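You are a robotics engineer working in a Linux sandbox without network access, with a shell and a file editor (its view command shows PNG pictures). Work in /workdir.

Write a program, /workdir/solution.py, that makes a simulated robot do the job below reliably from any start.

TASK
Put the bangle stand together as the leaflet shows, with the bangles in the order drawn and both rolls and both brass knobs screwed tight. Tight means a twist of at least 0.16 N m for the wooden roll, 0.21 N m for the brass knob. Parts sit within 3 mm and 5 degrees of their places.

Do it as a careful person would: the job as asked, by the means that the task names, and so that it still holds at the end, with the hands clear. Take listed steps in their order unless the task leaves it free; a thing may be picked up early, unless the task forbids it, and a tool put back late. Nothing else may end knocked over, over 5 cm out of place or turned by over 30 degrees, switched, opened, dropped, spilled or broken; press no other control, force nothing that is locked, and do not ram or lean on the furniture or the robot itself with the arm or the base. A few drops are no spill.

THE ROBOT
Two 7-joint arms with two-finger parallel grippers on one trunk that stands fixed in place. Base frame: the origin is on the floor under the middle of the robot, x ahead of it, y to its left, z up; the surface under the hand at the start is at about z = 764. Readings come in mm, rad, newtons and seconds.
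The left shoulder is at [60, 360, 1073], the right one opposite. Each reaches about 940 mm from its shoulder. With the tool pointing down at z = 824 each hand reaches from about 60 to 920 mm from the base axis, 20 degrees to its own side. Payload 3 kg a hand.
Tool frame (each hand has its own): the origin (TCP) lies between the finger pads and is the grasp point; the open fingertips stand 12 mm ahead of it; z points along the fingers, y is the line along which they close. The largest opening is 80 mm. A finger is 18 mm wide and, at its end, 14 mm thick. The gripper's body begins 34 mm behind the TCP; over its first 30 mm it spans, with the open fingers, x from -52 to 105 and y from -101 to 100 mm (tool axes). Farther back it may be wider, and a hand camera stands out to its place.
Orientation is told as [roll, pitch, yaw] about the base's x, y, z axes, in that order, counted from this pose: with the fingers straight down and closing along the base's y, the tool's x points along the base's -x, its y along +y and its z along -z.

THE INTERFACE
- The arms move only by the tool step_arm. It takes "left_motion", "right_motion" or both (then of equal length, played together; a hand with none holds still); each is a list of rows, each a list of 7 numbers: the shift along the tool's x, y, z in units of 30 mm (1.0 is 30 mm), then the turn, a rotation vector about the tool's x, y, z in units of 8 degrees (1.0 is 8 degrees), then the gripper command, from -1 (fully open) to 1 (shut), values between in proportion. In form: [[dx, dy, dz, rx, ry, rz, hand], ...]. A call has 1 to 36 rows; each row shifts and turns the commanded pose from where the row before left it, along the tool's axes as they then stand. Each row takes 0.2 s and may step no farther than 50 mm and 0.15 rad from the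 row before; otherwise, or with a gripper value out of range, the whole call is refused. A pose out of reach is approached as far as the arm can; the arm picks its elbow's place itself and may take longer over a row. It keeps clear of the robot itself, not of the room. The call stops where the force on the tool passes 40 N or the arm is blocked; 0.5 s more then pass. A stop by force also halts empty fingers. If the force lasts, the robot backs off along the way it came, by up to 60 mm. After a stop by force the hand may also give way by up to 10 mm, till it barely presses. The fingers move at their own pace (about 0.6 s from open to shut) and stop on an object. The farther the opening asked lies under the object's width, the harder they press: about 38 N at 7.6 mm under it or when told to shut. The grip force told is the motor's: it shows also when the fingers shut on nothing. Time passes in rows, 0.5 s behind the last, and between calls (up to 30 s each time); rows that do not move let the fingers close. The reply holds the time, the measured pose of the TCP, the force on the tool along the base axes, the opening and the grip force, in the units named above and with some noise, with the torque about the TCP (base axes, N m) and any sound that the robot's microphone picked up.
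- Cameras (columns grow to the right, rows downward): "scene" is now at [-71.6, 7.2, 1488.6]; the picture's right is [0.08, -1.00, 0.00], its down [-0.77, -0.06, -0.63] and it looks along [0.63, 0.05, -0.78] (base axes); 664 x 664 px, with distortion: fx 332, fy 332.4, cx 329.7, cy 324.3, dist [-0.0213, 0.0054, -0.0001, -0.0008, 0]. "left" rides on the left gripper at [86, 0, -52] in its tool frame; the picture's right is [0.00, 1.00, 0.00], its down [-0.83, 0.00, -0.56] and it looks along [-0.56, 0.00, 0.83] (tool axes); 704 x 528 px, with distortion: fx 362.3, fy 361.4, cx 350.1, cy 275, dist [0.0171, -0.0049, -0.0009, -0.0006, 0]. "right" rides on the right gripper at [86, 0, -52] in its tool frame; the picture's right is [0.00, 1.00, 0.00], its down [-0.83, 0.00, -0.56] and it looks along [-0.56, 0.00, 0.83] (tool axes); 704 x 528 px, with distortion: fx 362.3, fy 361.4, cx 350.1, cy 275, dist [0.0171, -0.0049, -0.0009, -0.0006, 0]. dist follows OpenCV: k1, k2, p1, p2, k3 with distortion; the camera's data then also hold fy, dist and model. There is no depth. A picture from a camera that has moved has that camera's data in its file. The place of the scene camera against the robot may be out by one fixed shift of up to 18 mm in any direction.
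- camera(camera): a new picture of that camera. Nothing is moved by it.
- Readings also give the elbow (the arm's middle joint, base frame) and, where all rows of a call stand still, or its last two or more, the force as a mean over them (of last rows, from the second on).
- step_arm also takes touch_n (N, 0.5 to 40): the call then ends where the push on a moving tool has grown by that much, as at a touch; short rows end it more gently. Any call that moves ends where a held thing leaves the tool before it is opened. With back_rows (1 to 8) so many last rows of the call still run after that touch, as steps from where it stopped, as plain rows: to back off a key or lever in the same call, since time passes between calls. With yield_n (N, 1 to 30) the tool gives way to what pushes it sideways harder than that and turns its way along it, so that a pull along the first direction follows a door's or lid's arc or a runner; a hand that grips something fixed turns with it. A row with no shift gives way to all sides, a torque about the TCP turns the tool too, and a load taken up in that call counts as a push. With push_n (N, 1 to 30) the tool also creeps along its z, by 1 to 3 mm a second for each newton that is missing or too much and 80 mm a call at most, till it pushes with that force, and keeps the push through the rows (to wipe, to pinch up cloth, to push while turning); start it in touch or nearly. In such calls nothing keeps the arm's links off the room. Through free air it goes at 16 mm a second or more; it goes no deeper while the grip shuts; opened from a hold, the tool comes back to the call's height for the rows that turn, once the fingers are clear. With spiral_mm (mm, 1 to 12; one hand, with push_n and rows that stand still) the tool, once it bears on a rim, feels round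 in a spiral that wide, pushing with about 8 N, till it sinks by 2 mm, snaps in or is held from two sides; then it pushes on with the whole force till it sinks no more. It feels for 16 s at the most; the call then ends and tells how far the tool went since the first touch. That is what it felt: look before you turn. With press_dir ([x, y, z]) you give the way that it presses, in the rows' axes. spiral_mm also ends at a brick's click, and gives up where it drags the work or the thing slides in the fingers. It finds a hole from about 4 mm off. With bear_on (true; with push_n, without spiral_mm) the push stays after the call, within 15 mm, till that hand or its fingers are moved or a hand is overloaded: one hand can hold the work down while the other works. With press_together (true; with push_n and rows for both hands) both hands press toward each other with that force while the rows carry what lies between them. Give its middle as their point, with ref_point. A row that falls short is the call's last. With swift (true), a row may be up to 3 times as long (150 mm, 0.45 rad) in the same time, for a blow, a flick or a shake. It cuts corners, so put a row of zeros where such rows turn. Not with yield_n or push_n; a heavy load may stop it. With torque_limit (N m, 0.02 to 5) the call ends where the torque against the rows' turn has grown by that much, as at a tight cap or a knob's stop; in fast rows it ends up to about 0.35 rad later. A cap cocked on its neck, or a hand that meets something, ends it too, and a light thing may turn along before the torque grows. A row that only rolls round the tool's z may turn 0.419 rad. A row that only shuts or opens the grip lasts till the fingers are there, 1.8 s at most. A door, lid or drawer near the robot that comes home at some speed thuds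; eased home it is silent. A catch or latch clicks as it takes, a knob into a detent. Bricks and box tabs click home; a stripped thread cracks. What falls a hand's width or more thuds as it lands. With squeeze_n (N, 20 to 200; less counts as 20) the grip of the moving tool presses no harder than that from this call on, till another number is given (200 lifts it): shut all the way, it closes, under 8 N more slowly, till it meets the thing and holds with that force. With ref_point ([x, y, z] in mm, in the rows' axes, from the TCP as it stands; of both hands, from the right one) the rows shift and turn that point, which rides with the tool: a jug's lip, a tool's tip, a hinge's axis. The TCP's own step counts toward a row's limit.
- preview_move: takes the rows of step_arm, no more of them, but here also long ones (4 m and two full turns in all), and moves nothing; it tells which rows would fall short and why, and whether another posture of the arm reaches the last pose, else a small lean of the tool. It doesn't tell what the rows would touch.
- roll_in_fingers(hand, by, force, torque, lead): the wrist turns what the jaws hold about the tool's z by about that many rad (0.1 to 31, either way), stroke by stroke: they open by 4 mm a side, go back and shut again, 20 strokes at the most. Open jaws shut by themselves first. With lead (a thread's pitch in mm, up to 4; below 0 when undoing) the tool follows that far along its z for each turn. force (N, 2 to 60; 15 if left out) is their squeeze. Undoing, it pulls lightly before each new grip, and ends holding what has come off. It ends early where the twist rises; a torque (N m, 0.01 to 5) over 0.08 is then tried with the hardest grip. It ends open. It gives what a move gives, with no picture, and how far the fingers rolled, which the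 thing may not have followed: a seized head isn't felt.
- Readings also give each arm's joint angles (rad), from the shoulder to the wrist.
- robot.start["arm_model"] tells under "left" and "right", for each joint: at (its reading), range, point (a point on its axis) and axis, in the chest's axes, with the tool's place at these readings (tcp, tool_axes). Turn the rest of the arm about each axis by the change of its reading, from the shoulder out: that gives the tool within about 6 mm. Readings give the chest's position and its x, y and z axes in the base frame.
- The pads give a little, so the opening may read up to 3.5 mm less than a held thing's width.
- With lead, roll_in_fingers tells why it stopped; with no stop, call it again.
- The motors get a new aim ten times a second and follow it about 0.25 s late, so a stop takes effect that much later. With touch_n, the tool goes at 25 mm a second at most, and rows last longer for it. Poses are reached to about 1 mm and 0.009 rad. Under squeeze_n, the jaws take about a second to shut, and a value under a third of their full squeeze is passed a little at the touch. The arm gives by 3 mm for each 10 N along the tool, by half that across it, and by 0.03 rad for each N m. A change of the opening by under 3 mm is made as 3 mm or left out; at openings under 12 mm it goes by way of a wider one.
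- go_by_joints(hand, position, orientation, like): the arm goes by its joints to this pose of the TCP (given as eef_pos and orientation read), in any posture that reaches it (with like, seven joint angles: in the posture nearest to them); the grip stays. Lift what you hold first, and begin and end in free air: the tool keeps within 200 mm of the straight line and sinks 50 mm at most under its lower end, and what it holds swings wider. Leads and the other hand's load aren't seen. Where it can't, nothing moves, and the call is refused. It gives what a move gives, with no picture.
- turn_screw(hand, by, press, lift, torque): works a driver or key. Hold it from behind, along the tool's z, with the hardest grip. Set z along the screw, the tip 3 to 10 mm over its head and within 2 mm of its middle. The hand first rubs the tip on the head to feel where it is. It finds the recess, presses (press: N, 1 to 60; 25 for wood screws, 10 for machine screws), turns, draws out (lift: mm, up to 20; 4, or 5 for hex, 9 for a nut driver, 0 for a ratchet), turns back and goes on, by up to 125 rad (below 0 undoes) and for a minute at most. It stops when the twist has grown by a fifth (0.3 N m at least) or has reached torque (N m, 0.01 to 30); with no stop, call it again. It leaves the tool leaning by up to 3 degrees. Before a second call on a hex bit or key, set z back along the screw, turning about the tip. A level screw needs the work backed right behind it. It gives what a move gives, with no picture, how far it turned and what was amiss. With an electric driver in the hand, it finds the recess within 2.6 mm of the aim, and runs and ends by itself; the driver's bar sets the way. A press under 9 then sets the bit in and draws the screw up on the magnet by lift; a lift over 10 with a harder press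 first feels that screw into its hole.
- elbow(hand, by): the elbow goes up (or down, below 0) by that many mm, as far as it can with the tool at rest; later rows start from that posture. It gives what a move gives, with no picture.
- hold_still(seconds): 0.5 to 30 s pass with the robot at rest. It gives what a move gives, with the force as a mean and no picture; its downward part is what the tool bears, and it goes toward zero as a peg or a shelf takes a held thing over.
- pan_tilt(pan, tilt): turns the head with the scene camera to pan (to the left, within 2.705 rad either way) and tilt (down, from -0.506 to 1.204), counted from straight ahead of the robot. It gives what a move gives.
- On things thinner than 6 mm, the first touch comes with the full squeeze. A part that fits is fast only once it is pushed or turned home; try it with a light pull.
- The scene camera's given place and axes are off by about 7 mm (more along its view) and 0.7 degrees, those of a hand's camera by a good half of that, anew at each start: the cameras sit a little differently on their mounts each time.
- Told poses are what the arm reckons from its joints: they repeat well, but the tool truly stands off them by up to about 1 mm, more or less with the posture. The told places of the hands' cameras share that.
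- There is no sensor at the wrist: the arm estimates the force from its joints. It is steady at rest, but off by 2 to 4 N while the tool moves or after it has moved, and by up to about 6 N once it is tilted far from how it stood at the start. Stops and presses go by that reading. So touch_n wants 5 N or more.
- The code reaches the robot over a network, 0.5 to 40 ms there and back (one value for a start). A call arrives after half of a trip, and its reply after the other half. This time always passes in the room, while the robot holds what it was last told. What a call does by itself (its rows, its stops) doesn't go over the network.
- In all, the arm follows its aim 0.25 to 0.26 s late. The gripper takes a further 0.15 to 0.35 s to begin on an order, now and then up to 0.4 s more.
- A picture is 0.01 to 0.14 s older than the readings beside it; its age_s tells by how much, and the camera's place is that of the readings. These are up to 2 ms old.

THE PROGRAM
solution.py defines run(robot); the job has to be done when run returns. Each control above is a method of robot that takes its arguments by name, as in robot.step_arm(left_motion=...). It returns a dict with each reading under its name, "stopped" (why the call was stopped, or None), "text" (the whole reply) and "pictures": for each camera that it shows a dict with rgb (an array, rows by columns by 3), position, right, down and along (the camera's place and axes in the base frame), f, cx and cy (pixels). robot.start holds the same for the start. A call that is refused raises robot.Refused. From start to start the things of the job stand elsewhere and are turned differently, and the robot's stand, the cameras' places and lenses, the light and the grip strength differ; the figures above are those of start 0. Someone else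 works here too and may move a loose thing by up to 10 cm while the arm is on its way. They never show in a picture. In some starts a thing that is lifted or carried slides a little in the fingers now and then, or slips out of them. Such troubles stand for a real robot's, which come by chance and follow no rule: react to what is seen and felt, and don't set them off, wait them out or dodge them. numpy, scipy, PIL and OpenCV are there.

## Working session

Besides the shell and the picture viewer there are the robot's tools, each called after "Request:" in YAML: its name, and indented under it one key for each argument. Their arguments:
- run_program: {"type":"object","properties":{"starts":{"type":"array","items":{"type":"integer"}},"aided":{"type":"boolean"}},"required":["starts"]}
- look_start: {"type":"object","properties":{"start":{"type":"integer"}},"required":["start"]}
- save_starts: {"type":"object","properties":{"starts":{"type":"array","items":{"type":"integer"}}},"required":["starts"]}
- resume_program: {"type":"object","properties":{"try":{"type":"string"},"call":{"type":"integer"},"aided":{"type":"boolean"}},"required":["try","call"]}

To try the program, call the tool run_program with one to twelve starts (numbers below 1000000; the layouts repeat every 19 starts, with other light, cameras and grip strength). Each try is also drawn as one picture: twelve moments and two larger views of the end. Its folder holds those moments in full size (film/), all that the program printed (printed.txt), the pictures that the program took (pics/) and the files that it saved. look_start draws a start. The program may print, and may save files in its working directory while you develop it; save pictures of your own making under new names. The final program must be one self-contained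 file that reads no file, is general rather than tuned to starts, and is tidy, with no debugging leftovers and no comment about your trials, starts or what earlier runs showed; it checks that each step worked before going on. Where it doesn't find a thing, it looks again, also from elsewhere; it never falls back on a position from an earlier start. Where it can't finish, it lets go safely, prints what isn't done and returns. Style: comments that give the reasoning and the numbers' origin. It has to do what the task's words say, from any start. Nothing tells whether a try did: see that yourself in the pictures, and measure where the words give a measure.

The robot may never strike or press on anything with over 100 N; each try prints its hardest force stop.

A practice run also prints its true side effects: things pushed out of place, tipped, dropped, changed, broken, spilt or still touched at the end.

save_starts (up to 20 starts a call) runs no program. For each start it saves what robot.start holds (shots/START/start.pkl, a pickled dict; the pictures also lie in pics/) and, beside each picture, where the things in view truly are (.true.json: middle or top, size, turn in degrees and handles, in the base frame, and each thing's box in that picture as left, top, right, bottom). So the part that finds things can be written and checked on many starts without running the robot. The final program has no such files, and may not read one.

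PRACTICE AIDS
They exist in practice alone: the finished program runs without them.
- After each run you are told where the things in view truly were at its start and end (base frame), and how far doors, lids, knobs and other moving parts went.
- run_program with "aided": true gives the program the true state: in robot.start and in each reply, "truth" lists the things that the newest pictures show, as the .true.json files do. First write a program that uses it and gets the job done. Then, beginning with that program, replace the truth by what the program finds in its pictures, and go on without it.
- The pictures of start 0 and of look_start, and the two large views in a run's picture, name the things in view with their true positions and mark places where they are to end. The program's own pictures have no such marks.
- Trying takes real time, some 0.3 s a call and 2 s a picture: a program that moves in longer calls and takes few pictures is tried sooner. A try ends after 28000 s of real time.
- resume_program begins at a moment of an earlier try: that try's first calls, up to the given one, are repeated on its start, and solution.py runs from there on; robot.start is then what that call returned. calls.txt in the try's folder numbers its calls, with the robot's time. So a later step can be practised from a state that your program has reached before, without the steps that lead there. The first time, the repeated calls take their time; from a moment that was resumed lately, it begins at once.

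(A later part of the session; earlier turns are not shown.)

```bash
cd /workdir/dev; cat g_job.py
```

```text
# ---------------------------------------------------------------- the job

Step = collections.namedtuple('Step', 'name where seat')


def steps_of_leaflet():
    """The leaflet's steps, with each part's seat in the base's frame."""
    sides = {'left': STUD_Y, 'right': -STUD_Y}
    bangles = [('red', 'blue'), ('yellow', 'white'), ('green', 'purple')]
    layers = [(('roll', 'roll'), BASE_HEIGHT)] + [
        ([f'{colour} bangle' for colour in pair], BASE_HEIGHT + layer * BANGLE_HEIGHT) for layer, pair in enumerate(bangles)]
    steps = [Step(name, side, pose((0, sides[side], z))) for names, z in layers for name, side in zip(names, sides)]
    return (steps + [Step('bar', 'top', pose((BASE_HEIGHT + ROLL_BODY) * Z))]
            + [Step('knob', side, pose((0, y, BASE_HEIGHT + ROLL_BODY + BAR_HEIGHT))) for side, y in sides.items()])


UPRIGHT, LYING = np.eye(4), on_its_side(0, 0)
# The twists that the task asks for (N m), and what is added for the error of the arm's torque reading.
TIGHT, TWIST_DOUBT = {'roll': 0.16, 'knob': 0.21}, 0.1
# The fingers sink by up to 3 mm under the push; from this height they touch neither stud nor bar.
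SCREW_HEIGHT = {'roll': 60.5, 'knob': 17}
# A stroke runs between these rolls of the wrist, which keep 0.65 rad from the last joint's ends.
STROKE = 2.2
# A part drops onto its stud until the threads meet: four turns before it is home for a roll, six for a knob.
THREAD_ANGLE = {'roll': 8 * np.pi, 'knob': 12 * np.pi}
# To reach round the bangles on the stand the hand leans 66 degrees, its TCP 3 mm short of the roll's axis.
# From these heights over the base the pads cover the lower two bangles and the upper two, while
# the hand keeps about 3 mm from base, roll and bar.
PINCHES = [pointing_down((-3, 0, height), np.pi, 66 * DEG) for height in (17, 28)]
STAND_OFF = shifted(PINCHES[0], (-80, 0, 30))
# The pictures measure a bangle's place to about 0.7 mm; this keeps it within the 3 mm allowed.
CENTRED = 2.2


class Job:
    def __init__(self, robot):
        self.robot, self.room = robot, Room()
        self.arms = [Arm(robot, 'left'), Arm(robot, 'right')]
        self.surveys = 0
        # How far the pending part has been screwed.
        self.screwed = 0
        # Where the base stood at first, and a part that was let go on the stand but not seen there.
        self.home = self.missed = None

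    # ------------------------------------------------------------ moving and looking

    def travel(self, arm, goal):
        self.make_room_for(arm)
        for corner in Planner(self.room, arm.held).way(arm, arm.aim, goal, arm.hold if arm.held else None):
            arm.go(corner)

    def park(self, arm):
        if mismatch(arm.tool, arm.rest)[0] > 20:
            corners = [raised(arm.aim, max(0, arm.rest[2, 3] - arm.aim[2, 3])), arm.rest]
            if self.room.board:
                corners = Planner(self.room).way(arm, arm.aim, arm.rest)
            for corner in corners:
                arm.go(corner)

    def make_room_for(self, arm):
        self.park(self.arms[self.arms[0] is arm])

    def survey(self):
        """Each hand looks down on its half of the table and ahead to the back, from other places each time."""
        x, y = self.room.board.middle[:2] if self.room.board else (640, -20)
        dx, dy = [(0, 0), (-60, 50), (30, -70)][self.surveys % 3]
        self.surveys += 1
        views = []
        for arm in self.arms:
            self.park(arm)
        for arm in self.arms:
            arm.fingers(80)
            for ahead, aside, pitch in ((x - 55, 215, 34), (min(x + 95, 700), 170, 12)):
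                arm.go(pointing_down((min(ahead + dx, 710), y + arm.side * (aside + dy), 1080), 0, pitch * DEG))
                views.append(arm.look())
            arm.go(arm.rest)
        if not self.room.take_in(views):
            raise Trouble('the base is not in sight')
        if self.home is None or apart(self.home, self.room.base.frame) > 40:
            self.home = self.room.base.frame

    def inspect(self, arm, part):
        """Looks at a loose part and its neighbours from just above."""
        view, name, before = arm.look(), part.name, part.frame
        # A lying part may have rolled a little.
        for shift in (4, 11):
            part.frame = before
            if (self.room.refine(part, [view], shift, 5) > (0.6 if part.kind == 'bar' else 0.45)
                    and self.room.name_by_hue(part, [view]) > 0.25 and part.name == name):
                break
        else:
            raise Trouble(f'the {name} is not where it was')
        for other in self.room.loose:
            if other is not part and np.linalg.norm(other.middle - part.middle) < 120:
                before = other.frame
                if not view.inside(view.project(other.cloud)).all() or self.room.refine(other, [view], 3, 3) < 0.5:
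                    other.frame = before

    def see_held(self, arm, view):
        """Finds how the part lies in the fingers, which leave it free to slide and to swing about their line."""
        for error in ((2.5, 0.4, 2.5, 0.7, 4, 0.7), (8, 0.5, 8, 1, 14, 1)):
            frame, score = fit(arm.held.shape, view.tool @ arm.hold, [view], error, view.tool)
            if score > 0.45:
                arm.hold = inverse(view.tool) @ frame
                return True
        return False

    def see_stand(self, arm, view, about=None):
        """Finds the stand anew; it may have been turned clockwise about a stud that was screwed on."""
        held = [(arm.held.shape, view.tool @ arm.hold, 1.5)] if arm.held else []
        best = None, 0
        for angle in [0] if about is None else np.arange(0, -90, -6) * DEG:
            result = self.room.fit_stand(spun(self.room.base.frame, angle, about), [view], 3.5, held)
            best = max(best, result, key=lambda each: each[1])
            if best[1] > 0.5 and angle < 0:
                break
        if best[1] < SEEN:
            raise Trouble('the stand is not where it was')
        self.room.move_stand(best[0])

    # ------------------------------------------------------------ fetching a part

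    def over_seat(self, arm, part, hold, step):
        """The spin at which the part best goes on its seat, and the cost of that for the arm."""
        seat, back = self.room.base.frame @ step.seat, inverse(hold)

        def cost(spin):
            tool = raised(seat @ pose(turn=spin * Z), self.clear_height(step)) @ back
            if part.kind in TIGHT:
                return arm.strain(arm.upright(tool[:3, 3], 0)) + abs(arm.split(tool)[2] - STROKE) / 10
            return arm.strain(tool) + abs(arm.split(tool)[2]) / 20

        return min((cost(spin), spin) for spin in np.arange(0, 360, 180 if part.kind == 'bar' else 5) * DEG)[::-1]

    @staticmethod
    def clear_height(step):
        """How far over its seat a part is 18 mm clear of the stud that it goes on."""
        return BASE_HEIGHT + (BASE_STUD if step.name == 'roll' else ROLL_LENGTH) - step.seat[2, 3] + 18

    def plan_direct(self, part, step):
        """A grip in which the part can go straight on to its seat."""
        seat = raised(self.room.base.frame @ step.seat, self.clear_height(step))
        onward = {arm: 2 * arm.strain(arm.upright(seat[:3, 3] + GRIP_HEIGHTS[part.kind][0] * Z, 0)) for arm in self.arms}
        picks = Planner(self.room, part).picks(self.arms, lambda arm, grip: onward[arm] if grip.fitting else np.inf)
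        for _, (arm, grip) in itertools.islice(picks, 8):
            spin, cost = self.over_seat(arm, part, grip.hold, step)
            self.make_room_for(arm)
            hover = raised(grip.tool, HOVER)
            if cost < np.inf and arm.reaches([hover, grip.tool, hover, seat @ pose(turn=spin * Z) @ inverse(grip.hold)]):
                return Plan(arm, part, grip, None)
        return None

    def plan_move(self, part, step, stance):
        """A grip in which the part can be set down at a free spot, upright or lying."""
        planner = Planner(self.room, part)

        def tilt_after(_, grip):
            angle = abs(np.pi - lean(grip.hold) - lean(stance))
            return angle / 2 if angle < 62 * DEG else np.inf

        spots, previews = None, 0
        for _, (arm, grip) in itertools.islice(planner.picks(self.arms, tilt_after), 25):
            spots = spots or planner.spots(self.arms, self.room.base.frame @ step.seat, stance)
            places = [place for _, place in itertools.islice(planner.places(arm, grip.hold, grip.width, spots), 2)]
            if places and previews < 10:
                self.make_room_for(arm)
                previews += 1
                there = [raised(grip.tool, HOVER), grip.tool, raised(grip.tool, HOVER)]
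                if arm.reaches(there) and any(arm.reaches(there + [raised(place, HOVER), place]) for place in places):
                    return Plan(arm, part, grip, stance)
        return None

    def plans(self, step, begun):
        """Ways to get on with a step, the shortest first (None where there is no such way)."""
        base = self.room.base.frame
        parts = sorted((part for part in self.room.loose if part.name == step.name),
                       key=lambda part: (part not in begun, part.middle @ base[:3, 1] * -np.sign(step.seat[1, 3])))
        if not parts:
            raise Trouble(f'no {step.name} is in sight')
        for part in parts:
            yield self.plan_direct(part, step)
            yield self.plan_move(part, step, UPRIGHT)
            if lean(part.frame) > 1:
                yield self.plan_move(part, step, LYING)
        # No finger fits beside the part: its neighbours have to go first.
        distances = {other: np.linalg.norm(other.middle - parts[0].middle) for other in self.room.loose}
        for other in sorted(distances, key=distances.get)[1:]:
            if distances[other] < 130 and other not in begun:
                yield self.plan_move(other, step, LYING if 1 < lean(other.frame) < 2 else UPRIGHT)

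    def fetch(self, step):
        """Gets the step's part straight into a hand that reaches its seat, by way of free spots if need be."""
        inspected, begun = None, []
        for _ in range(14):
            plan = next(filter(None, self.plans(step, begun)), None)
            if not plan:
                raise Trouble(f'no grip fits the {step.name}')
            arm, part, grip, stance = plan
            known = part is inspected and apart(arm.tool, grip.tool) < 40
            if arm.opening != grip.opening:
                arm.fingers(grip.opening)
            self.travel(arm, raised(grip.tool, HOVER))
            if not known:
                self.inspect(arm, part)
                inspected = part
                continue
            self.take(arm, part, grip)
            if stance is None:
                return arm
            self.set_down(arm, step, stance)
            inspected, begun = None, begun + [part]
        raise Trouble(f'the {step.name} does not get nearer to its seat')

    def take(self, arm, part, grip):
        left = arm.lower(HOVER)
        if 0 < left < 3:
            arm.go(raised(arm.tool, 1.5))
        if left >= 3 or not arm.grip(grip.width):
            arm.fingers(grip.opening)
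            arm.go(raised(grip.tool, HOVER))
            raise Trouble(f'the fingers did not get the {part.name}')
        self.room.loose.remove(part)
        arm.held, arm.hold, arm.taken = part, grip.hold, grip
        arm.go(raised(grip.tool, 35))

    def set_down(self, arm, step, stance):
        """Sets the held part down at a free spot or, if there is none, where it came from."""
        part, width = arm.held, arm.taken.width
        self.see_held(arm, arm.look())
        planner = Planner(self.room, part)
        spots = planner.spots(self.arms, self.room.base.frame @ step.seat, stance)
        places = (tool for _, tool in itertools.islice(planner.places(arm, arm.hold, width, spots), 12))
        tool = next((tool for tool in places if arm.reaches([raised(tool, HOVER), tool])), arm.taken.tool)
        before = arm.hold
        self.travel(arm, raised(tool, 30))
        if self.see_held(arm, arm.look()) and mismatch(before, arm.hold)[1] < 25 * DEG:
            tool = tool @ before @ inverse(arm.hold)
            arm.go(raised(tool, 30))
        if arm.lower(34) > 12:
            arm.go(raised(tool, 40))
            raise Trouble(f'something is in the way of the {part.name}')
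        part.frame = arm.tool @ arm.hold
        part.frame = self.room.rested(part)
        if stance is LYING:
            # Fingers that stay close for a moment keep the part from rolling away.
            arm.release(width - 8)
            arm.wait()
        arm.release(width)
        self.room.loose.append(part)
        arm.go(raised(arm.tool, HOVER))

    # ------------------------------------------------------------ fitting a part

    def line_up(self, arm, step):
        """Brings the held part straight over its seat, by what one picture shows of both.

        Gives the pose that the tool would have with the part on its seat.
        """
        part, height = arm.held, self.clear_height(step)
        spin = pose(turn=self.over_seat(arm, part, arm.hold, step)[0] * Z)

        def seated():
            return self.room.base.frame @ step.seat @ spin @ inverse(arm.hold)

        def lookout():
            # Straight over its seat the bar would hide both studs from the camera.
            return raised(seated(), height) @ pose(-40 * X * (part.kind == 'bar'))

        for _ in range(4):
            self.travel(arm, lookout())
            view = arm.look()
            if not self.see_held(arm, view):
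                raise Trouble(f'the {part.name} cannot be made out in the fingers')
            tcp = inverse(arm.hold)[:3, 3] - GRIP_HEIGHTS[part.kind][0] * Z
            if arm.hold[2, 2] > -np.cos(10 * DEG) or np.hypot(*tcp[:2]) > (20 if part.kind == 'bar' else 6) or not -2.5 < tcp[2] < 8:
                raise Trouble(f'the {part.name} has slid in the fingers')
            self.see_stand(arm, view)
            if np.less(mismatch(arm.tool, lookout()), (3, 0.04)).all():
                return seated()
        raise Trouble(f'the {part.name} does not come into line')

    def come_down(self, arm, step, depth):
        """Lines the held part up and lowers it until it touches, or to a depth under its stud's tip.

        Gives how far it is then over its seat, and the tool's pose for the seat.
        """
        seated, tip = self.line_up(arm, step), self.clear_height(step) - 18
        arm.settle(raised(seated, tip + 4))
        arm.lower(4 + depth)
        return arm.tool[2, 3] - seated[2, 3], seated

    def let_go_on_stand(self, arm, step, height=0):
        part = arm.held
        arm.release(arm.taken.width)
        part.frame = raised(self.room.base.frame @ step.seat, height)
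        self.room.built.append(part)
        self.room.pending = part

    def put_on(self, step):
        """Fetches the step's part and leaves it on the stand."""
        arm = self.fetch(step)
        part, tip = arm.held, self.clear_height(step) - 18
        for attempt in range(4):
            if part.kind == 'bangle':
                # The palm would meet the stud, so the bangle falls the last 2 to 4 cm, guided by the roll.
                depth = 29 + GRIP_HEIGHTS['bangle'][0]
                height, seated = self.come_down(arm, step, depth)
                if height < tip - depth + 3:
                    return self.let_go_on_stand(arm, step)
            elif part.kind == 'bar':
                height, seated = self.come_down(arm, step, tip + 3)
                if height < 2:
                    return self.let_go_on_stand(arm, step)
            else:
                height, seated = self.come_down(arm, step, tip)
                arm.play([arm.aim] * 4, push_n=10)
                if arm.tool[2, 3] - seated[2, 3] > tip - 3.5 and attempt:
                    arm.play([arm.aim] * 4, push_n=10, spiral_mm=3)
                height = arm.tool[2, 3] - seated[2, 3]
                if height <= tip - 3.5:
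                    return self.start_thread(arm, step, height)
            arm.go(raised(arm.tool, tip + 18 - height))
        raise Trouble(f'the {part.name} does not go onto its stud')

    def start_thread(self, arm, step, height):
        """Makes the first stroke in the grip that brought the part, about the part's own axis."""
        axis, start = (arm.tool @ arm.hold)[:3, 3], arm.split(arm.tool)[2]
        part, arm.held = arm.held, None
        arm.play([spun(arm.aim, -angle, axis) for angle in np.arange(0.135, start + STROKE, 0.135)], push_n=10)
        self.screwed = start - arm.split(arm.tool)[2]
        arm.held = part
        self.let_go_on_stand(arm, step, height)

    def see_seated(self, part, seat, view):
        """Finds a part of the stand near its seat. Gives its pose in the seat's frame, or None."""
        seat = self.room.base.frame @ seat
        guess = raised(seat, np.clip(part.frame[2, 3] - seat[2, 3], 0, 6))
        # A bangle can only lie flat on what is under it, but up to 5.5 mm off the axis.
        error = (2.5, 2.5, 0.3, 0.1, 0.1, 0.1) if part.kind == 'bangle' else (1, 1, 2, 0.7, 0.7, 0.5)
        frame, score = fit(part.shape, guess, [view], error, others=self.room.occluders(part))
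        if score < SEEN:
            return None
        part.frame = frame
        return inverse(seat) @ frame

    def see_pending(self, arm, step):
        """Looks at the pending part, if need be also from farther back. Gives its pose in its seat's frame."""
        part, start = self.room.pending, arm.aim
        for aside in (0, 30, -30):
            if aside:
                arm.go(raised(start, 30))
                arm.go(raised(start, 30) @ pose(aside * Y))
            view = arm.look()
            self.see_stand(arm, view, part.frame[:3, 3] if part.kind in TIGHT else None)
            place = self.see_seated(part, step.seat, view)
            if place is not None and self.room.name_by_hue(Part(part.kind, part.frame), [view]) > 0.2:
                if aside:
                    arm.go(raised(start, 30))
                    arm.go(start)
                return place
        self.room.built.remove(part)
        self.missed, self.room.pending = part, None
        raise Trouble(f'the {part.name} is not on its seat')

    def arm_for(self, place):
        """The arm that is at a place already, or else the one that reaches it more easily."""
        return min(self.arms, key=lambda arm: arm.strain(arm.upright(place, 0)) - (apart(arm.tool, pose(place)) < 30))

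    # ------------------------------------------------------------ screwing

    def stroke(self, arm, kind):
        """Turns the gripped part as far as the wrist goes, slowly near the thread's end, and opens the fingers.

        If it met resistance, gives the torque reading of the open hand, else None. That reading drifts
        as the arm moves, so the twist has to be counted from a zero taken in the same pose.
        """
        start, stop = arm.split(arm.tool)[2], None
        fast = min(start + STROKE, THREAD_ANGLE[kind] - 0.6 - self.screwed)
        if fast > 0.1:
            stop = arm.play(arm.rolled(fast, 0.41), push_n=15, torque_limit=0.3)
        for _ in range(4):
            left = arm.split(arm.tool)[2] + STROKE
            if not stop and left > 0.3:
                stop = arm.play(arm.rolled(min(left, 1.4), 0.04), push_n=18, torque_limit=0.3)
        self.screwed += start - arm.split(arm.tool)[2]
        arm.release(WIDTH[kind])
        if not stop:
            return None
        arm.wait()
        return arm.torque

    def twist(self, arm, kind, zero):
        """Twists the gripped part against its stop, a little at a time, and gives the twist that it took.

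        The hand presses the stand onto the board, where friction holds it up to about 0.55 N m.
        Beyond that the whole stand turns along, so the thread cannot be stripped.
        """
        for _ in range(8):
            arm.play(arm.rolled(0.03, 1) * 4, push_n=20)
            self.screwed += 0.03
            if arm.torque - zero > TIGHT[kind] + 1.5 * TWIST_DOUBT:
                break
        twist = arm.torque
        arm.release(WIDTH[kind])
        arm.wait()
        return twist - (zero + arm.torque) / 2

    def tighten(self, step):
        """Screws the pending part home, stroke by stroke, looking at it before each new grip."""
        part, twist, zero = self.room.pending, 0, None
        width, grip_height = WIDTH[part.kind], SCREW_HEIGHT[part.kind]
        arm = self.arm_for(part.frame[:3, 3] + grip_height * Z)
        if apart(arm.tool, part.frame) > 8:
            arm.fingers(opening_for(width))
            self.travel(arm, arm.upright(part.frame[:3, 3] + (grip_height + 50) * Z, STROKE))
        for _ in range(22):
            tight, roll = twist >= TIGHT[part.kind] + TWIST_DOUBT, arm.split(arm.tool)[2]
            arm.go(arm.upright([*arm.tool[:2, 3], max(arm.tool[2, 3], part.frame[2, 3] + grip_height + 10)], roll))
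            if not tight and zero is None and roll < STROKE - 0.3:
                arm.play(arm.rolled(roll - STROKE, 0.41))
            place = self.see_pending(arm, step)
            if tight:
                if place[2, 3] > 2.5:
                    raise Trouble(f'the {part.name} is stuck above its seat')
                print(f'The {step.where} {part.name} took a twist of {twist:.2f} N m.')
                return
            arm.go(arm.upright(part.frame[:3, 3] + (grip_height - min(place[2, 3], 0)) * Z, arm.split(arm.tool)[2]))
            if not arm.grip(width):
                arm.release(width)
                raise Trouble(f'the fingers did not get the {part.name} on its stud')
            if zero is None:
                # The strokes make the stand creep; drawing it back bit by bit keeps it in its place.
                back = (self.home @ step.seat - part.frame)[:3, 3] * [1, 1, 0]
                if np.linalg.norm(back) > 5:
                    arm.play([shifted(arm.aim, 4 * unit(back))])
                zero = self.stroke(arm, part.kind)
            else:
                twist, zero = self.twist(arm, part.kind, zero), None
        raise Trouble(f'the {part.name} does not get tight')

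    # ------------------------------------------------------------ centring the bangles

    def plan_pinches(self, seat):
        """Two ways to reach round the bangles over a seat, about at right angles: (arm, turn of the seat)."""
        room, options = self.room, []
        others = np.vstack([room.clutter] + [part.cloud for part in (room.leaflet, *room.loose) if part])
        # The angles count from the robot's side toward the stand's end; below 15 the palm would meet the other roll.
        for angle, arm in itertools.product(np.arange(15, 136, 7.5), self.arms):
            turn = pose(turn=-np.sign(seat[1, 3]) * angle * DEG * Z)
            tools = [room.base.frame @ seat @ turn @ each for each in (STAND_OFF, *PINCHES)]
            clearance = min(box_distance(apply(inverse(tool), others), hand_boxes(80)) for tool in tools)
            cost = max(map(arm.strain, tools)) + ramp(-clearance, -3, 0) + 0.1 * (apart(arm.tool, tools[0]) > 200)
            if cost < np.inf and clearance > -3:
                options.append((cost, angle, arm, turn))
        pairs = [(a[0] + b[0] + abs(b[1] - a[1] - 90) / 8, (a[2:], b[2:]))
                 for a, b in itertools.combinations(options, 2) if 65 < b[1] - a[1] < 100]
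        if not pairs:
            raise Trouble('no arm reaches round the bangles')
        return min(pairs, key=lambda each: each[0])[1]

    def pinch(self, arm, seat, layers):
        """Closes the fingers to just over the bangles' width, which centres them along the fingers' line.

        The lower ones come first, as they take the upper ones along. Gives a view of the result.
        """
        arm.fingers(80)
        self.travel(arm, self.room.base.frame @ seat @ STAND_OFF)
        self.see_stand(arm, arm.look())
        frame = self.room.base.frame @ seat
        near = frame @ shifted(PINCHES[0], (-32, 0, 6))
        arm.go(near)
        stop = arm.play(arm.path(near, frame @ PINCHES[0], 4), touch_n=8)
        for tool in [] if stop else PINCHES[:layers - 1 or 1]:
            arm.settle(frame @ tool)
            arm.fingers(2 * BANGLE_RADIUS)
            arm.fingers(80)
        arm.go(shifted(arm.tool, -32 * frame[:3, 0]))
        arm.go(frame @ STAND_OFF)
        if stop:
            raise Trouble('the fingers did not get round the bangles')
        view = arm.look()
        self.see_stand(arm, view)
        return view

    def centre(self, side):
        """Centres the bangles on one roll by a pinch from two sides, and checks it on the top one."""
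        stack = [(part, step.seat) for part, step in zip(self.room.built, steps_of_leaflet())
                 if part.kind == 'bangle' and step.where == side]
        for _ in range(3):
            for arm, turn in self.plan_pinches(stack[0][1]):
                view = self.pinch(arm, stack[0][1] @ turn, len(stack))
            for part, seat in stack:
                part.frame = self.room.base.frame @ seat
            place = self.see_seated(*stack[-1], view)
            if place is not None and np.hypot(*place[:2, 3]) < CENTRED:
                return
        raise Trouble(f'the {side} bangles do not come to the middle')

    # ------------------------------------------------------------ the whole

    def do(self, step):
        if step.name == 'centring of the bangles':
            return self.centre(step.where)
        if not self.room.pending:
            self.put_on(step)
        part = self.room.pending
        if part.kind in TIGHT:
            self.tighten(step)
        else:
            above = (self.room.base.frame @ step.seat)[:3, 3] + (self.clear_height(step) + 5) * Z
            arm = self.arm_for(above)
            self.travel(arm, pose([*arm.tool[:2, 3], above[2]], arm.tool[:3, :3])
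                        if apart(arm.tool, pose(above)) < 25 else arm.upright(above, 0))
            place = self.see_pending(arm, step)
            if place[2, 3] > 2.5:
                raise Trouble(f'the {part.name} is stuck above its seat')
            if part.kind == 'bangle' and np.hypot(*place[:2, 3]) > CENTRED:
                self.centre(step.where)
        part.frame, self.room.pending = self.room.base.frame @ step.seat, None

    def empty_hands(self, step):
        for arm in self.arms:
            if arm.held:
                upright = (arm.tool @ arm.hold)[2, 2] > 0.7 or arm.held.kind in ('bangle', 'bar')
                self.set_down(arm, step, UPRIGHT if upright else LYING)
            elif arm.squeeze > 4:
                arm.fingers(80)

    def start_afresh(self, steps):
        """Empties the hands and finds everything anew."""
        self.empty_hands(steps[0])
        self.survey()
        part, self.missed = self.missed, None
        if part:
            # A part that was not seen on its seat but lies nowhere else must be there after all.
            part.frame = self.room.base.frame @ steps[0].seat
            self.room.loose = [other for other in self.room.loose if apart(other.frame, part.frame) > 10]
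            if sum(other.name == part.name for other in self.room.loose) < sum(step.name == part.name for step in steps):
                self.room.built.append(part)
                self.room.pending = part

    def leave(self, steps):
        """Sets down what is still in a hand and takes the hands out of the way."""
        try:
            if steps:
                self.empty_hands(steps[0])
        except Trouble as trouble:
            print(f'Letting go where the hand is, as {trouble}.')
        for arm in self.arms:
            try:
                if arm.held:
                    arm.lower(arm.tool[2, 3] - TABLE_Z)
                    arm.release(arm.taken.width)
                    arm.go(raised(arm.tool, HOVER))
                self.park(arm)
            except Trouble as trouble:
                print(f'The {arm.name} hand is not at rest, as {trouble}.')

    def run(self):
        steps, failures, fresh = steps_of_leaflet(), 0, False
        # Screwing the knobs on jolts the stand, which shifts the loose bangles on it.
        steps += [Step('centring of the bangles', step.where, step.seat) for step in steps[-2:]]
        while steps and failures < 7:
            try:
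                if not fresh:
                    self.start_afresh(steps)
                    fresh = True
                self.do(steps[0])
                steps, failures = steps[1:], 0
            except Trouble as trouble:
                print(f'Trying again, as {trouble}.')
                failures, fresh = failures + 1, False
        self.leave(steps)
        if steps:
            print('Not done:', ', '.join(f'{step.where} {step.name}' for step in steps))


def run(robot):
    Job(robot).run()
```

```bash
cd /workdir/dev; cat c_fit.py d_see.py
```

```text
# ---------------------------------------------------------------- fitting shapes to pictures

# A map of all of the table that the arms reach.
CELL = 2
MAP_CORNER = np.array([140, -720])
MAP_POINTS = np.dstack([*np.mgrid[MAP_CORNER[0]:1200:CELL, MAP_CORNER[1]:720:CELL],
                        np.full((530, 720), TABLE_Z)]).astype(np.float32)


class View:
    """A picture with its camera (x right, y down, z along the view) and the hand that it shows."""

    # Changes of hue count double: shadows and wood grain are mostly changes of brightness.
    OPPONENT = np.float32([[1 / 3, 1 / 3, 1 / 3], [1.5, -1.5, 0], [0, 1.5, -1.5]])

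    def __init__(self, hand, picture, camera, tool, gap):
        self.hand, self.lens = hand, picture
        self.camera, self.tool, self.gap = camera, tool, gap
        self.rgb = cv2.GaussianBlur(np.float32(picture['rgb']), (0, 0), 0.7)
        self.tone = cv2.transform(np.log(self.rgb + 12), self.OPPONENT)
        self.fingers = Shape(mirrored(FINGER, gap))

    def project(self, points):
        seen = (points - self.camera[:3, 3]) @ self.camera[:3, :3]
        depth = np.maximum(seen[..., 2], 1)
        x, y = np.clip(seen[..., 0] / depth, -3, 3), np.clip(seen[..., 1] / depth, -3, 3)
        k1, k2, p1, p2, _ = self.lens['dist']
        r2 = np.minimum(x * x + y * y, 2.5)
        radial = 1 + k1 * r2 + k2 * r2 * r2
        u = x * radial + 2 * p1 * x * y + p2 * (r2 + 2 * x * x)
        v = y * radial + 2 * p2 * x * y + p1 * (r2 + 2 * y * y)
        return np.stack([self.lens['cx'] + self.lens['f'] * u, self.lens['cy'] + self.lens['fy'] * v], -1)

    def inside(self, pixels, border=4):
        return ((pixels > border) & (pixels < np.array(self.rgb.shape[1::-1]) - 1 - border)).all(-1)

    def open_to(self, points, others):
        """Which points are in the picture and behind neither the fingers nor the others."""
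        clear = self.inside(self.project(points))
        for shape, frame, margin in others:
            back = inverse(frame)
            clear &= ~shape.hides(apply(back, points), apply(back, self.camera[:3, 3]), margin)
        return clear

    def from_above(self, image):
        """The image laid on the table's map, and where on the map it shows the table."""
        pixels = self.project(MAP_POINTS)
        shown = np.ones(self.rgb.shape[:2], np.float32)
        for solid in self.fingers.solids:
            cv2.fillConvexPoly(shown, cv2.convexHull(np.int32(self.project(apply(self.tool, solid)))), 0)
        shown = cv2.erode(shown, np.ones((13, 13)))
        ahead = (MAP_POINTS - self.camera[:3, 3]) @ self.camera[:3, 2] > 0
        # Blur first, as a cell of the map covers several pixels of a close picture.
        blur = 0.4 * CELL * self.lens['f'] / (self.camera[2, 3] - TABLE_Z)
        return (sample(cv2.GaussianBlur(image, (0, 0), blur), pixels),
                ahead & self.inside(pixels) & (sample(shown, pixels) > 0.5))

    def grain(self):
        """For each cell of the map: cosine and sine of twice an edge's direction, and 1 if it is seen."""
        tone, shown = self.from_above(self.tone)
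        dx, dy = np.gradient(tone, axis=(0, 1))
        energy = (dx * dx + dy * dy).sum(2) + 0.04 ** 2
        field = np.dstack([(dy * dy - dx * dx).sum(2) / energy, -2 * (dx * dy).sum(2) / energy, np.ones_like(energy)])
        field[[0, -1]] = field[:, [0, -1]] = 0
        return np.float32(cv2.GaussianBlur(field * shown[..., None], (0, 0), 1.0))


def sample(image, pixels):
    return cv2.remap(image, np.float32(pixels), None, cv2.INTER_LINEAR, borderMode=cv2.BORDER_REPLICATE)


def edges_seen(shape, frame, view, others):
    """Points about 5 pixels apart on the edges that the view should show, and their directions."""
    eye = apply(inverse(frame), view.camera[:3, 3])
    points, directions = shape.edges(eye, 5 * np.linalg.norm(eye - shape.middle) / view.lens['f'])
    points, directions = apply(frame, points), directions @ frame[:3, :3].T
    shown = view.open_to(points, others)
    return points[shown], directions[shown]


def edge_evidence(points, directions, view, pivot, reach):
    """Searches the picture across each edge point, up to the reach (pixels) to either side.

    Gives the offsets and strengths (0 to 1) of the steps found there, and how far each point
    goes across its edge for a small shift and turn of the thing about the pivot.
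    """
    pixels = view.project(points)
    flow = view.project(points[:, None] + 0.01 * np.eye(3)) - pixels[:, None]
    tangent = np.einsum('nk,nkj->nj', directions, flow)
    tangent /= np.linalg.norm(tangent, axis=1, keepdims=True) + 1e-12
    normal = tangent[:, ::-1] * [1, -1]
    by_shift = np.einsum('nkj,nj->nk', flow, normal) / 0.01
    slope = np.c_[by_shift, np.cross(points - pivot, by_shift)]

    offsets = np.arange(-reach - 2, reach + 3.)
    line = pixels[:, None] + offsets[:, None] * normal[:, None]
    tones = [sample(view.tone, line + side * tangent[:, None]) for side in (-2, -1, 0, 1, 2)]
    profile = np.mean(tones, 0)
    step = np.linalg.norm(profile[:, 2:] - profile[:, :-2], axis=2) / 2
    lengthwise = np.linalg.norm(tones[0] + tones[1] - tones[3] - tones[4], axis=2)[:, 2:-2] / 6
    before, here, after = step[:, :-2], step[:, 1:-1], step[:, 2:]
    peak = (here > before) & (here >= after)
    # A step of 3 % a pixel is twice the pictures' grain; an edge that runs aslant is another edge.
    strength = peak * here ** 2 / (here ** 2 + 0.03 ** 2 + 6 * lengthwise ** 2)
    between = np.where(peak, (before - after) / (2 * (before - 2 * here + after) - 1e-9), 0)
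    best = np.argsort(-strength, axis=1)[:, :max(4, reach)]
    return np.take_along_axis(offsets[2:-2] + between, best, 1), np.take_along_axis(strength, best, 1), slope


def best_change(offsets, strengths, slope, home, blur, tries):
    """The change of the pose that lays most edge points on steps of the picture.

    The slope is per unit of the expected error, and home is the change back to the expected pose.
    """
    def agreement(changes, width):
        miss = offsets - (changes @ slope.T)[..., None]
        return strengths * np.exp(-0.5 * (miss / width) ** 2)

    def merit(changes, width):
        return agreement(changes, width).max(2).mean(1) - 0.008 * ((changes - home) ** 2).sum(1)

    changes = np.zeros((1, 6))
    if tries:
        drawn = np.vstack([changes, home + np.random.default_rng(0).normal(size=(tries, 6))])
        changes = drawn[np.argsort(-merit(np.float32(drawn), blur))[:12]]
    for width in np.geomspace(blur, 0.8, 10):
        weights = agreement(changes, width)
        weights /= weights.sum(2, keepdims=True) + 0.15
        # Neighbouring points err alike, so about eight of them count as one measurement.
        normal = np.einsum('cn,ni,nj->cij', weights.sum(2), slope, slope) / (8 * width ** 2) + np.eye(6)
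        pull = (weights * offsets).sum(2) @ slope / (8 * width ** 2) + home
        changes = np.linalg.solve(normal, pull[..., None])[..., 0]
    best = changes[np.argmax(merit(changes, 1.0))]
    return best, agreement(best[None], 1.0).max(2)[0]


def fit(shape, guess, views, error, axes=None, others=(), fingers=True):
    """Fits a shape's pose to the views. Gives the pose and the share of its edges that were found.

    The error is that expected of the guess: three shifts and three turns (degrees) along the axes.
    """
    axes = np.eye(3) if axes is None else axes[:3, :3]
    scale = np.kron(np.eye(2), axes) * (np.array(error) * [1, 1, 1, DEG, DEG, DEG])
    frame, total, score = guess, np.zeros(6), 0
    pivot = apply(guess, shape.middle)
    for tries in (1500, 300, 0):
        reach = 4
        seen = [(view, *edges_seen(shape, frame, view, [*others, *[(view.fingers, view.tool, 1.5)] * fingers]))
                for view in views]
        seen = [each for each in seen if len(each[1]) > 8]
        if sum(len(points) for _, points, _ in seen) < 20:
            return frame, 0
        middle = apply(frame, shape.middle)
        if tries:
            spread = max(np.linalg.norm(edge_evidence(p[::4], d[::4], view, middle, 1)[2] @ scale, axis=1).mean()
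                         for view, p, d in seen)
            reach = int(np.clip(2.5 * spread * (1 if tries > 1000 else 0.3), 5, 45))
        found = [edge_evidence(points, directions, view, middle, reach) for view, points, directions in seen]
        offsets, strengths, slope = [np.float32(np.vstack(each)) for each in zip(*found)]
        thin = slice(None, None, 1 + len(slope) // 150 if tries else 1)
        change, agreed = best_change(offsets[thin], strengths[thin], (slope @ scale)[thin], -total,
                                     max(1.2, reach / 8), tries)
        total = total + change
        step = scale @ total
        frame = pose(pivot + step[:3], step[3:]) @ pose(-pivot) @ guess
        score = agreed.mean()
    return frame, score


def likely_poses(shape, stances, views, low, high, count):
    """Slides the shape over the table between two corners, in each stance, and gives the best places."""
    step, tile = 4, 40
    xs, ys = np.arange(low[0], high[0], step), np.arange(low[1], high[1], step)
    sums = np.zeros((len(stances), len(xs), len(ys), 2), np.float32)
    for view, i, j in itertools.product(views, range(0, len(xs), tile), range(0, len(ys), tile)):
        # Within one tile the camera sees nearly the same edges of the shape.
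        eye, x, y = view.camera[:3, 3], xs[i:i + tile], ys[j:j + tile]
        centre = np.array([x.mean(), y.mean(), TABLE_Z + BOARD_HEIGHT / 2])
        if not view.inside(view.project(centre), -150):
            continue
        for total, stance in zip(sums, stances):
            frame = shifted(stance, centre)
            points, directions = shape.edges(apply(inverse(frame), eye), np.ptp(shape.corners, axis=0).max() / 10)
            rays, directions = apply(frame, points) - eye, directions @ frame[:3, :3].T
            rays, directions = rays[rays[:, 2] < -30], directions[rays[:, 2] < -30]
            angle = 2 * heading((directions - rays * directions[:, 2:] / rays[:, 2:]).T)
            stretch = (TABLE_Z - eye[2]) / rays[:, 2:]
            rows, columns = [np.int32((eye[k] + (rays[:, k, None] + line - centre[k]) * stretch - MAP_CORNER[k]) / CELL
                                      + 0.5).clip(0, MAP_POINTS.shape[k] - 1) for k, line in enumerate((x, y))]
            met = view.grain.reshape(-1, 3).take(rows[:, :, None] * MAP_POINTS.shape[1] + columns[:, None], axis=0)
            weights = np.zeros((len(rays), 3, 2), np.float32)
            weights[:, 0, 0], weights[:, 1, 0], weights[:, 2, 1] = np.cos(angle), np.sin(angle), 1
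            total[i:i + tile, j:j + tile] += np.tensordot(met, weights, ([0, 3], [0, 1])) / max(len(rays), 1)
    scores = sums[..., 0] / (sums[..., 1] + 0.5)
    peaks = np.argwhere((scores > 0.05) & (scores == maximum_filter(scores, (3, 7, 7))))
    peaks = peaks[np.argsort(-scores[tuple(peaks.T)])[:count]]
    return [shifted(stances[k], (xs[i], ys[j], 0)) for k, i, j in peaks]


def true_mount(view):
    """The camera's pose on the hand, from where it sees the fingers. Gives it with the fit's score."""
    shape = Shape([], mirrored(FINGER_EDGES, view.gap))
    # The camera may sit up to 7 mm and 0.6 degrees off its drawing.
    frame, _ = max((fit(shape, view.tool @ pose(offset), [view], (2, 2, 2, 0.3, 0.3, 0.3), view.tool, fingers=False)
                    for offset in box(*[(-4, 0, 4)] * 3)), key=lambda result: result[1])
    frame, score = fit(shape, pose(frame[:3, 3], view.tool[:3, :3]), [view], (3, 3, 3, 0.3, 0.3, 0.3), view.tool,
                       fingers=False)
    return inverse(frame) @ view.camera, score


# ---------------------------------------------------------------- what is on the table

def yaws(start, stop, step, stance=np.eye(4)):
    return [pose(turn=angle * DEG * Z) @ stance for angle in np.arange(start, stop, step)]


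def on_its_side(radius, middle):
    return pose(radius * Z, 90 * DEG * Y) @ pose(-middle * Z)


# For each kind: the ways it can rest, and how many places the search proposes.
STANCES = {
    'board': (yaws(-12, 12, 1), 10),
    'leaflet': (yaws(-20, 21, 2), 40),
    'base': (yaws(-90, 90, 6), 12),
    'bar': (yaws(-90, 90, 6), 30),
    'bangle': ([np.eye(4)], 16),
    'knob': ([np.eye(4)] + yaws(0, 360, 30, on_its_side(KNOB_RADIUS, KNOB_HEIGHT / 2)), 60),
    'roll': ([np.eye(4)] + yaws(0, 360, 10, on_its_side(ROLL_RADIUS, ROLL_BODY / 2)), 200),
}
KIT = {'bar': 1, 'bangle': 6, 'knob': 2, 'roll': 2}

# Hues (see View.tone) less that of the kit's board, which cancels light and colour cast, and their spreads.
HUES = {
    'base': ((0.02, -0.28), (0.35, 0.2)), 'bar': ((0.06, -0.26), (0.4, 0.22)),
    'roll': ((-0.08, -0.04), (0.15, 0.2)), 'knob': ((0.06, 0.92), (0.25, 0.45)),
    'red bangle': ((1.2, -0.2), (0.7, 0.4)), 'blue bangle': ((-0.65, -1.2), (0.45, 0.55)),
    'yellow bangle': ((0.03, 1.5), (0.35, 1.0)), 'white bangle': ((-0.23, -0.33), (0.2, 0.2)),
    'green bangle': ((-1.0, 0.15), (0.6, 0.6)), 'purple bangle': ((0.4, -1.4), (0.4, 0.6)),
}
# True things show 0.4 to 0.85 of their edges, chance likenesses of the right hue a third at most.
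SEEN = 0.34


class Part:
    def __init__(self, kind, frame):
        self.kind, self.name, self.frame, self.shape = kind, kind, frame, SHAPES[kind]

    @property
    def middle(self):
        body = self.shape.solids[0]
        return apply(self.frame, (body.min(0) + body.max(0)) / 2)

    @property
    def cloud(self):
        return apply(self.frame, self.shape.skin)

    @property
    def occluder(self):
        return self.shape, self.frame, 1.0

    def covers(self, points, margin=0):
        """Which points lie over or under the box round the thing."""
        local = apply(inverse(self.frame), points)
        return (np.abs(local - self.shape.middle) < (self.shape.high - self.shape.low) / 2 + margin)[..., :2].all(-1)

    def overlaps(self, others):
        return any(np.linalg.norm(self.cloud[:, :2] - other.middle[:2], axis=1).min() < 6
                   or np.linalg.norm(self.middle[:2] - other.middle[:2]) < 20 for other in others)


class Room:
    """What is known of the table: the board, the leaflet, the stand so far, loose parts and clutter."""

    def __init__(self):
        self.board = self.leaflet = self.base = None
        # The last part on the stand is pending as long as it is not yet checked or tight.
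        self.built, self.loose, self.pending = [], [], None
        self.clutter = np.zeros((0, 3))
        self.board_hue = {}

    def things(self, without=None):
        return [part for part in (self.leaflet, self.base, *self.built, *self.loose) if part and part is not without]

    def ground(self, points, margin=0):
        """The height of the table, the board or the base under each point."""
        heights = np.full(np.shape(points)[:-1], float(TABLE_Z))
        for part, thickness in ((self.board, BOARD_HEIGHT), (self.base, BASE_HEIGHT)):
            if part:
                heights += thickness * part.covers(points, margin)
        return heights

    def move_stand(self, frame):
        change = frame @ inverse(self.base.frame)
        for part in (self.base, *self.built):
            part.frame = change @ part.frame

    def fit_stand(self, guess, views, shift, others=()):
        """Fits the base, level on the board, together with its finished rolls. Gives the pose and the score."""
        rolls = [part for part in self.built if part.kind == 'roll' and part is not self.pending]
        # The base looks the same after half a turn; it has not been turned that far.
        turn = wrapped(2 * heading(guess[:3, 0]) - 2 * heading(self.base.frame[:3, 0])) / 2 + heading(self.base.frame[:3, 0])
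        guess = pose([*guess[:2, 3], TABLE_Z + BOARD_HEIGHT], turn * Z)
        change = guess @ inverse(self.base.frame)
        others = [*others, *[(part.shape, change @ part.frame, 1) for part in self.built if part not in rolls]]
        frame, score = fit(stand_shape(len(rolls)), guess, views, (shift, shift, 0.7, 0.15, 0.15, shift), others=others)
        if len(rolls) == 2 and score > SEEN:
            # The rolls are what further parts go on, so they have the last word.
            finer, share = fit(stand_shape(2, False), frame, views, (1, 1, 0.5, 0.1, 0.1, 0.5), others=others)
            frame = finer if share > SEEN else frame
        return frame, score

    def occluders(self, part):
        return [other.occluder for other in self.things(part)
                if other is self.leaflet or np.linalg.norm(other.middle - part.middle) < 170]

    def name_by_hue(self, part, views):
        """Names the part after the hue that it shows most, and gives that hue's share."""
        core = apply(part.frame, part.shape.core)
        leaflet = [self.leaflet.occluder] if self.leaflet else []
        pixels = [view.project(core[view.open_to(core, [(view.fingers, view.tool, 2), *leaflet])]) for view in views]
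        hues = [sample(view.tone, shown[None])[0, :, 1:] - self.board_hue[view.hand]
                for view, shown in zip(views, pixels) if len(shown)]
        if not hues:
            return 0
        shares = {name: (np.linalg.norm((np.vstack(hues) - hue) / spread, axis=1) < 1).mean()
                  for name, (hue, spread) in HUES.items() if name.endswith(part.kind)}
        # Every bangle is white where it gleams, so any colour outweighs white.
        part.name = max(shares, key=lambda name: shares[name] * (0.25 if 'white' in name else 1))
        return shares[part.name] * (2 if part.kind == 'bangle' else 1)

    def rested(self, part):
        """The part's pose when it lies level on what is under its middle."""
        axis, middle = part.frame[:3, 2], part.middle
        level = np.sign(axis[2]) * Z if abs(axis[2]) > 0.7 else unit(axis * [1, 1, 0])
        frame = pose(middle, np.arccos(min(axis @ level, 1)) * unit(np.cross(axis, level))) @ shifted(part.frame, -middle)
        return raised(frame, self.ground(middle) - apply(frame, part.shape.corners)[:, 2].min())

    def refine(self, part, views, shift, turn):
        """Fits a loose part as lying level or, if that is clearly better, as propped on something."""
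        others = self.occluders(part)
        frame, score = fit(part.shape, self.rested(part), views, (shift, shift, 0.7, 0.3, 0.3, turn), others=others)
        if part.kind == 'knob':
            # A knob that has fallen may lie on its dome.
            over = frame @ pose(KNOB_HEIGHT * Z, np.pi * Y)
            over, better = fit(part.shape, over, views, (shift, shift, 0.7, 0.3, 0.3, turn), others=others)
            if better > score + 0.12 * np.sign(frame[2, 2].round()):
                part.frame, frame, score = over, over, better
        if score > 0.25:
            doubt = 0.04 if np.ptp(self.ground(apply(frame, part.shape.skin))) else 0.15
            for guess in (raised(frame, 3), part.frame):
                tilted, better = fit(part.shape, guess, views, (shift, shift, 4, 7, 7, turn), others=others)
                if better > score + doubt:
                    frame, score = tilted, better - doubt
        part.frame = frame
        return score

    def search(self, kind, views, low, high):
        """The things of one kind between two corners of the table, the best seen first."""
        stances, count = STANCES[kind]
        plain, found = kind in ('board', 'leaflet'), []
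        leaflet = [self.leaflet.occluder] if self.leaflet and not plain else []
        for guess in likely_poses(SHAPES[kind], stances, views, low, high, count):
            part = Part(kind, raised(guess, TABLE_Z if plain else self.ground(guess[:3, 3])))
            if plain:
                part.frame, score = fit(part.shape, part.frame, views, (7, 7, 0.7, 0.3, 0.3, 1.5))
            elif part.overlaps(self.loose) or self.name_by_hue(part, views) < 0.2:
                continue
            else:
                score = self.refine(part, views, 4, 6) * (self.name_by_hue(part, views) > 0.35)
            # A few straight edges at the border of a picture or of the leaflet prove little.
            shown = np.any([view.open_to(part.cloud[::10], leaflet) for view in views], 0).mean()
            unusual = kind == 'knob' and lean(part.frame) > 1
            found.append((score * min(1, shown / (0.4 if plain else 0.9)) - 0.12 * unusual, part))
        best = []
        for score, part in sorted(found, key=lambda each: -each[0]):
            part.score = score
            alike = [other for other in best + self.built if other.name == part.name]
            if score > SEEN and not (alike and kind == 'bangle') and not part.overlaps(alike + best + self.loose):
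                best.append(part)
        return best

    def take_in(self, views):
        """Finds everything anew in views that cover the table. Tells whether board and base are there."""
        self.loose = []
        if self.board:
            frame, score = fit(self.board.shape, self.board.frame, views, (3, 3, 0.7, 0.1, 0.1, 0.5))
            self.board = Part('board', frame) if score > SEEN else None
        self.board = self.board or next(iter(self.search('board', views, (380, -350), (950, 350))), None)
        if not self.board:
            return False
        for view in views:
            # The views disagree by a millimetre or two; the board's edges bring them together.
            seen, score = fit(self.board.shape, self.board.frame, [view], (2, 2, 1, 0.15, 0.15, 0.2))
            if score > SEEN:
                view.camera = self.board.frame @ inverse(seen) @ view.camera
        for hand in {view.hand for view in views} - set(self.board_hue):
            tones = [sample(view.tone, pixels[None])[0, view.inside(pixels)] for view in views
                     for pixels in [view.project(self.board.cloud[::50])] if view.hand == hand]
            self.board_hue[hand] = np.median(np.vstack(tones), 0)[1:]
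        centre = self.board.middle[:2]
        low, high = np.maximum(centre - (380, 520), MAP_CORNER), centre + (350, 520)
        self.leaflet, *_ = self.search('leaflet', views, centre + (120, -300), centre + (400, 300)) + [self.leaflet]

        self.base = self.base or Part('base', self.board.frame)
        stances, count = STANCES['base']
        guesses = likely_poses(self.base.shape, stances, views, centre - BOARD_HALF, centre + BOARD_HALF, count)
        fits = [self.fit_stand(guess, views, 4) for guess in [self.base.frame, *guesses]]
        frame, score = max(((frame, score * (self.name_by_hue(Part('base', frame), views) > 0.3)) for frame, score in fits),
                           key=lambda result: result[1])
        if score < SEEN:
            return False
        self.move_stand(frame)
        for kind, count in KIT.items():
            count -= sum(part.kind == kind for part in self.built)
            if count:
                self.loose += self.search(kind, views, low, high)[:count]
        self.find_clutter(views)
        return True

    def find_clutter(self, views):
        """Marks the cells of the map where no view shows bare cloth and no known thing is in the way."""
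        cells = MAP_POINTS[::3, ::3]
        on_board = self.board.covers(cells, 15)
        rim = self.board.covers(cells, 90) & ~on_board
        bare, seen = on_board.copy(), np.zeros_like(on_board)
        for view in views:
            tone, shown = [layer[::3, ::3] for layer in view.from_above(view.tone)]
            hidden = np.zeros(view.rgb.shape[:2], np.float32)
            for part in self.things():
                cv2.fillConvexPoly(hidden, cv2.convexHull(np.int32(view.project(part.cloud))), 1)
            shown &= view.from_above(hidden)[0][::3, ::3] < 0.01
            if (shown & rim).sum() > 100:
                # Shadows darken the cloth by up to a half but hardly change its hue.
                off = tone - np.median(tone[shown & rim], 0)
                tolerance = 0.17 + 0.15 * np.minimum(off[..., 0], 0)
                bare |= shown & (off[..., 0] > -0.7) & (np.linalg.norm(off[..., 1:], axis=2) < tolerance)
                seen |= shown
        # Thin lines and spots under 50 mm are the cloth's pattern.
        marked = cv2.morphologyEx(np.uint8(seen & ~bare), cv2.MORPH_OPEN, np.ones((3, 3)))
        _, labels, boxes, _ = cv2.connectedComponentsWithStats(cv2.morphologyEx(marked, cv2.MORPH_CLOSE, np.ones((3, 3))))
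        marked = (labels > 0) & (boxes[labels, 2:4].max(2) * 3 * CELL > 50)
        # Tools and cloths stand about 60 mm high; farther out stand boxes and racks.
        far = ~self.board.covers(cells, np.array([320, 170, 0]))
        self.clutter = np.vstack([cells[marked] + height * Z for height in (10, 27, 44, 60)]
                                 + [cells[marked & far][::4] + height * Z for height in range(90, 260, 30)])

    def obstacles(self, without=None):
        return np.float32(np.vstack([self.clutter] + [part.cloud for part in self.things(without)]))
```

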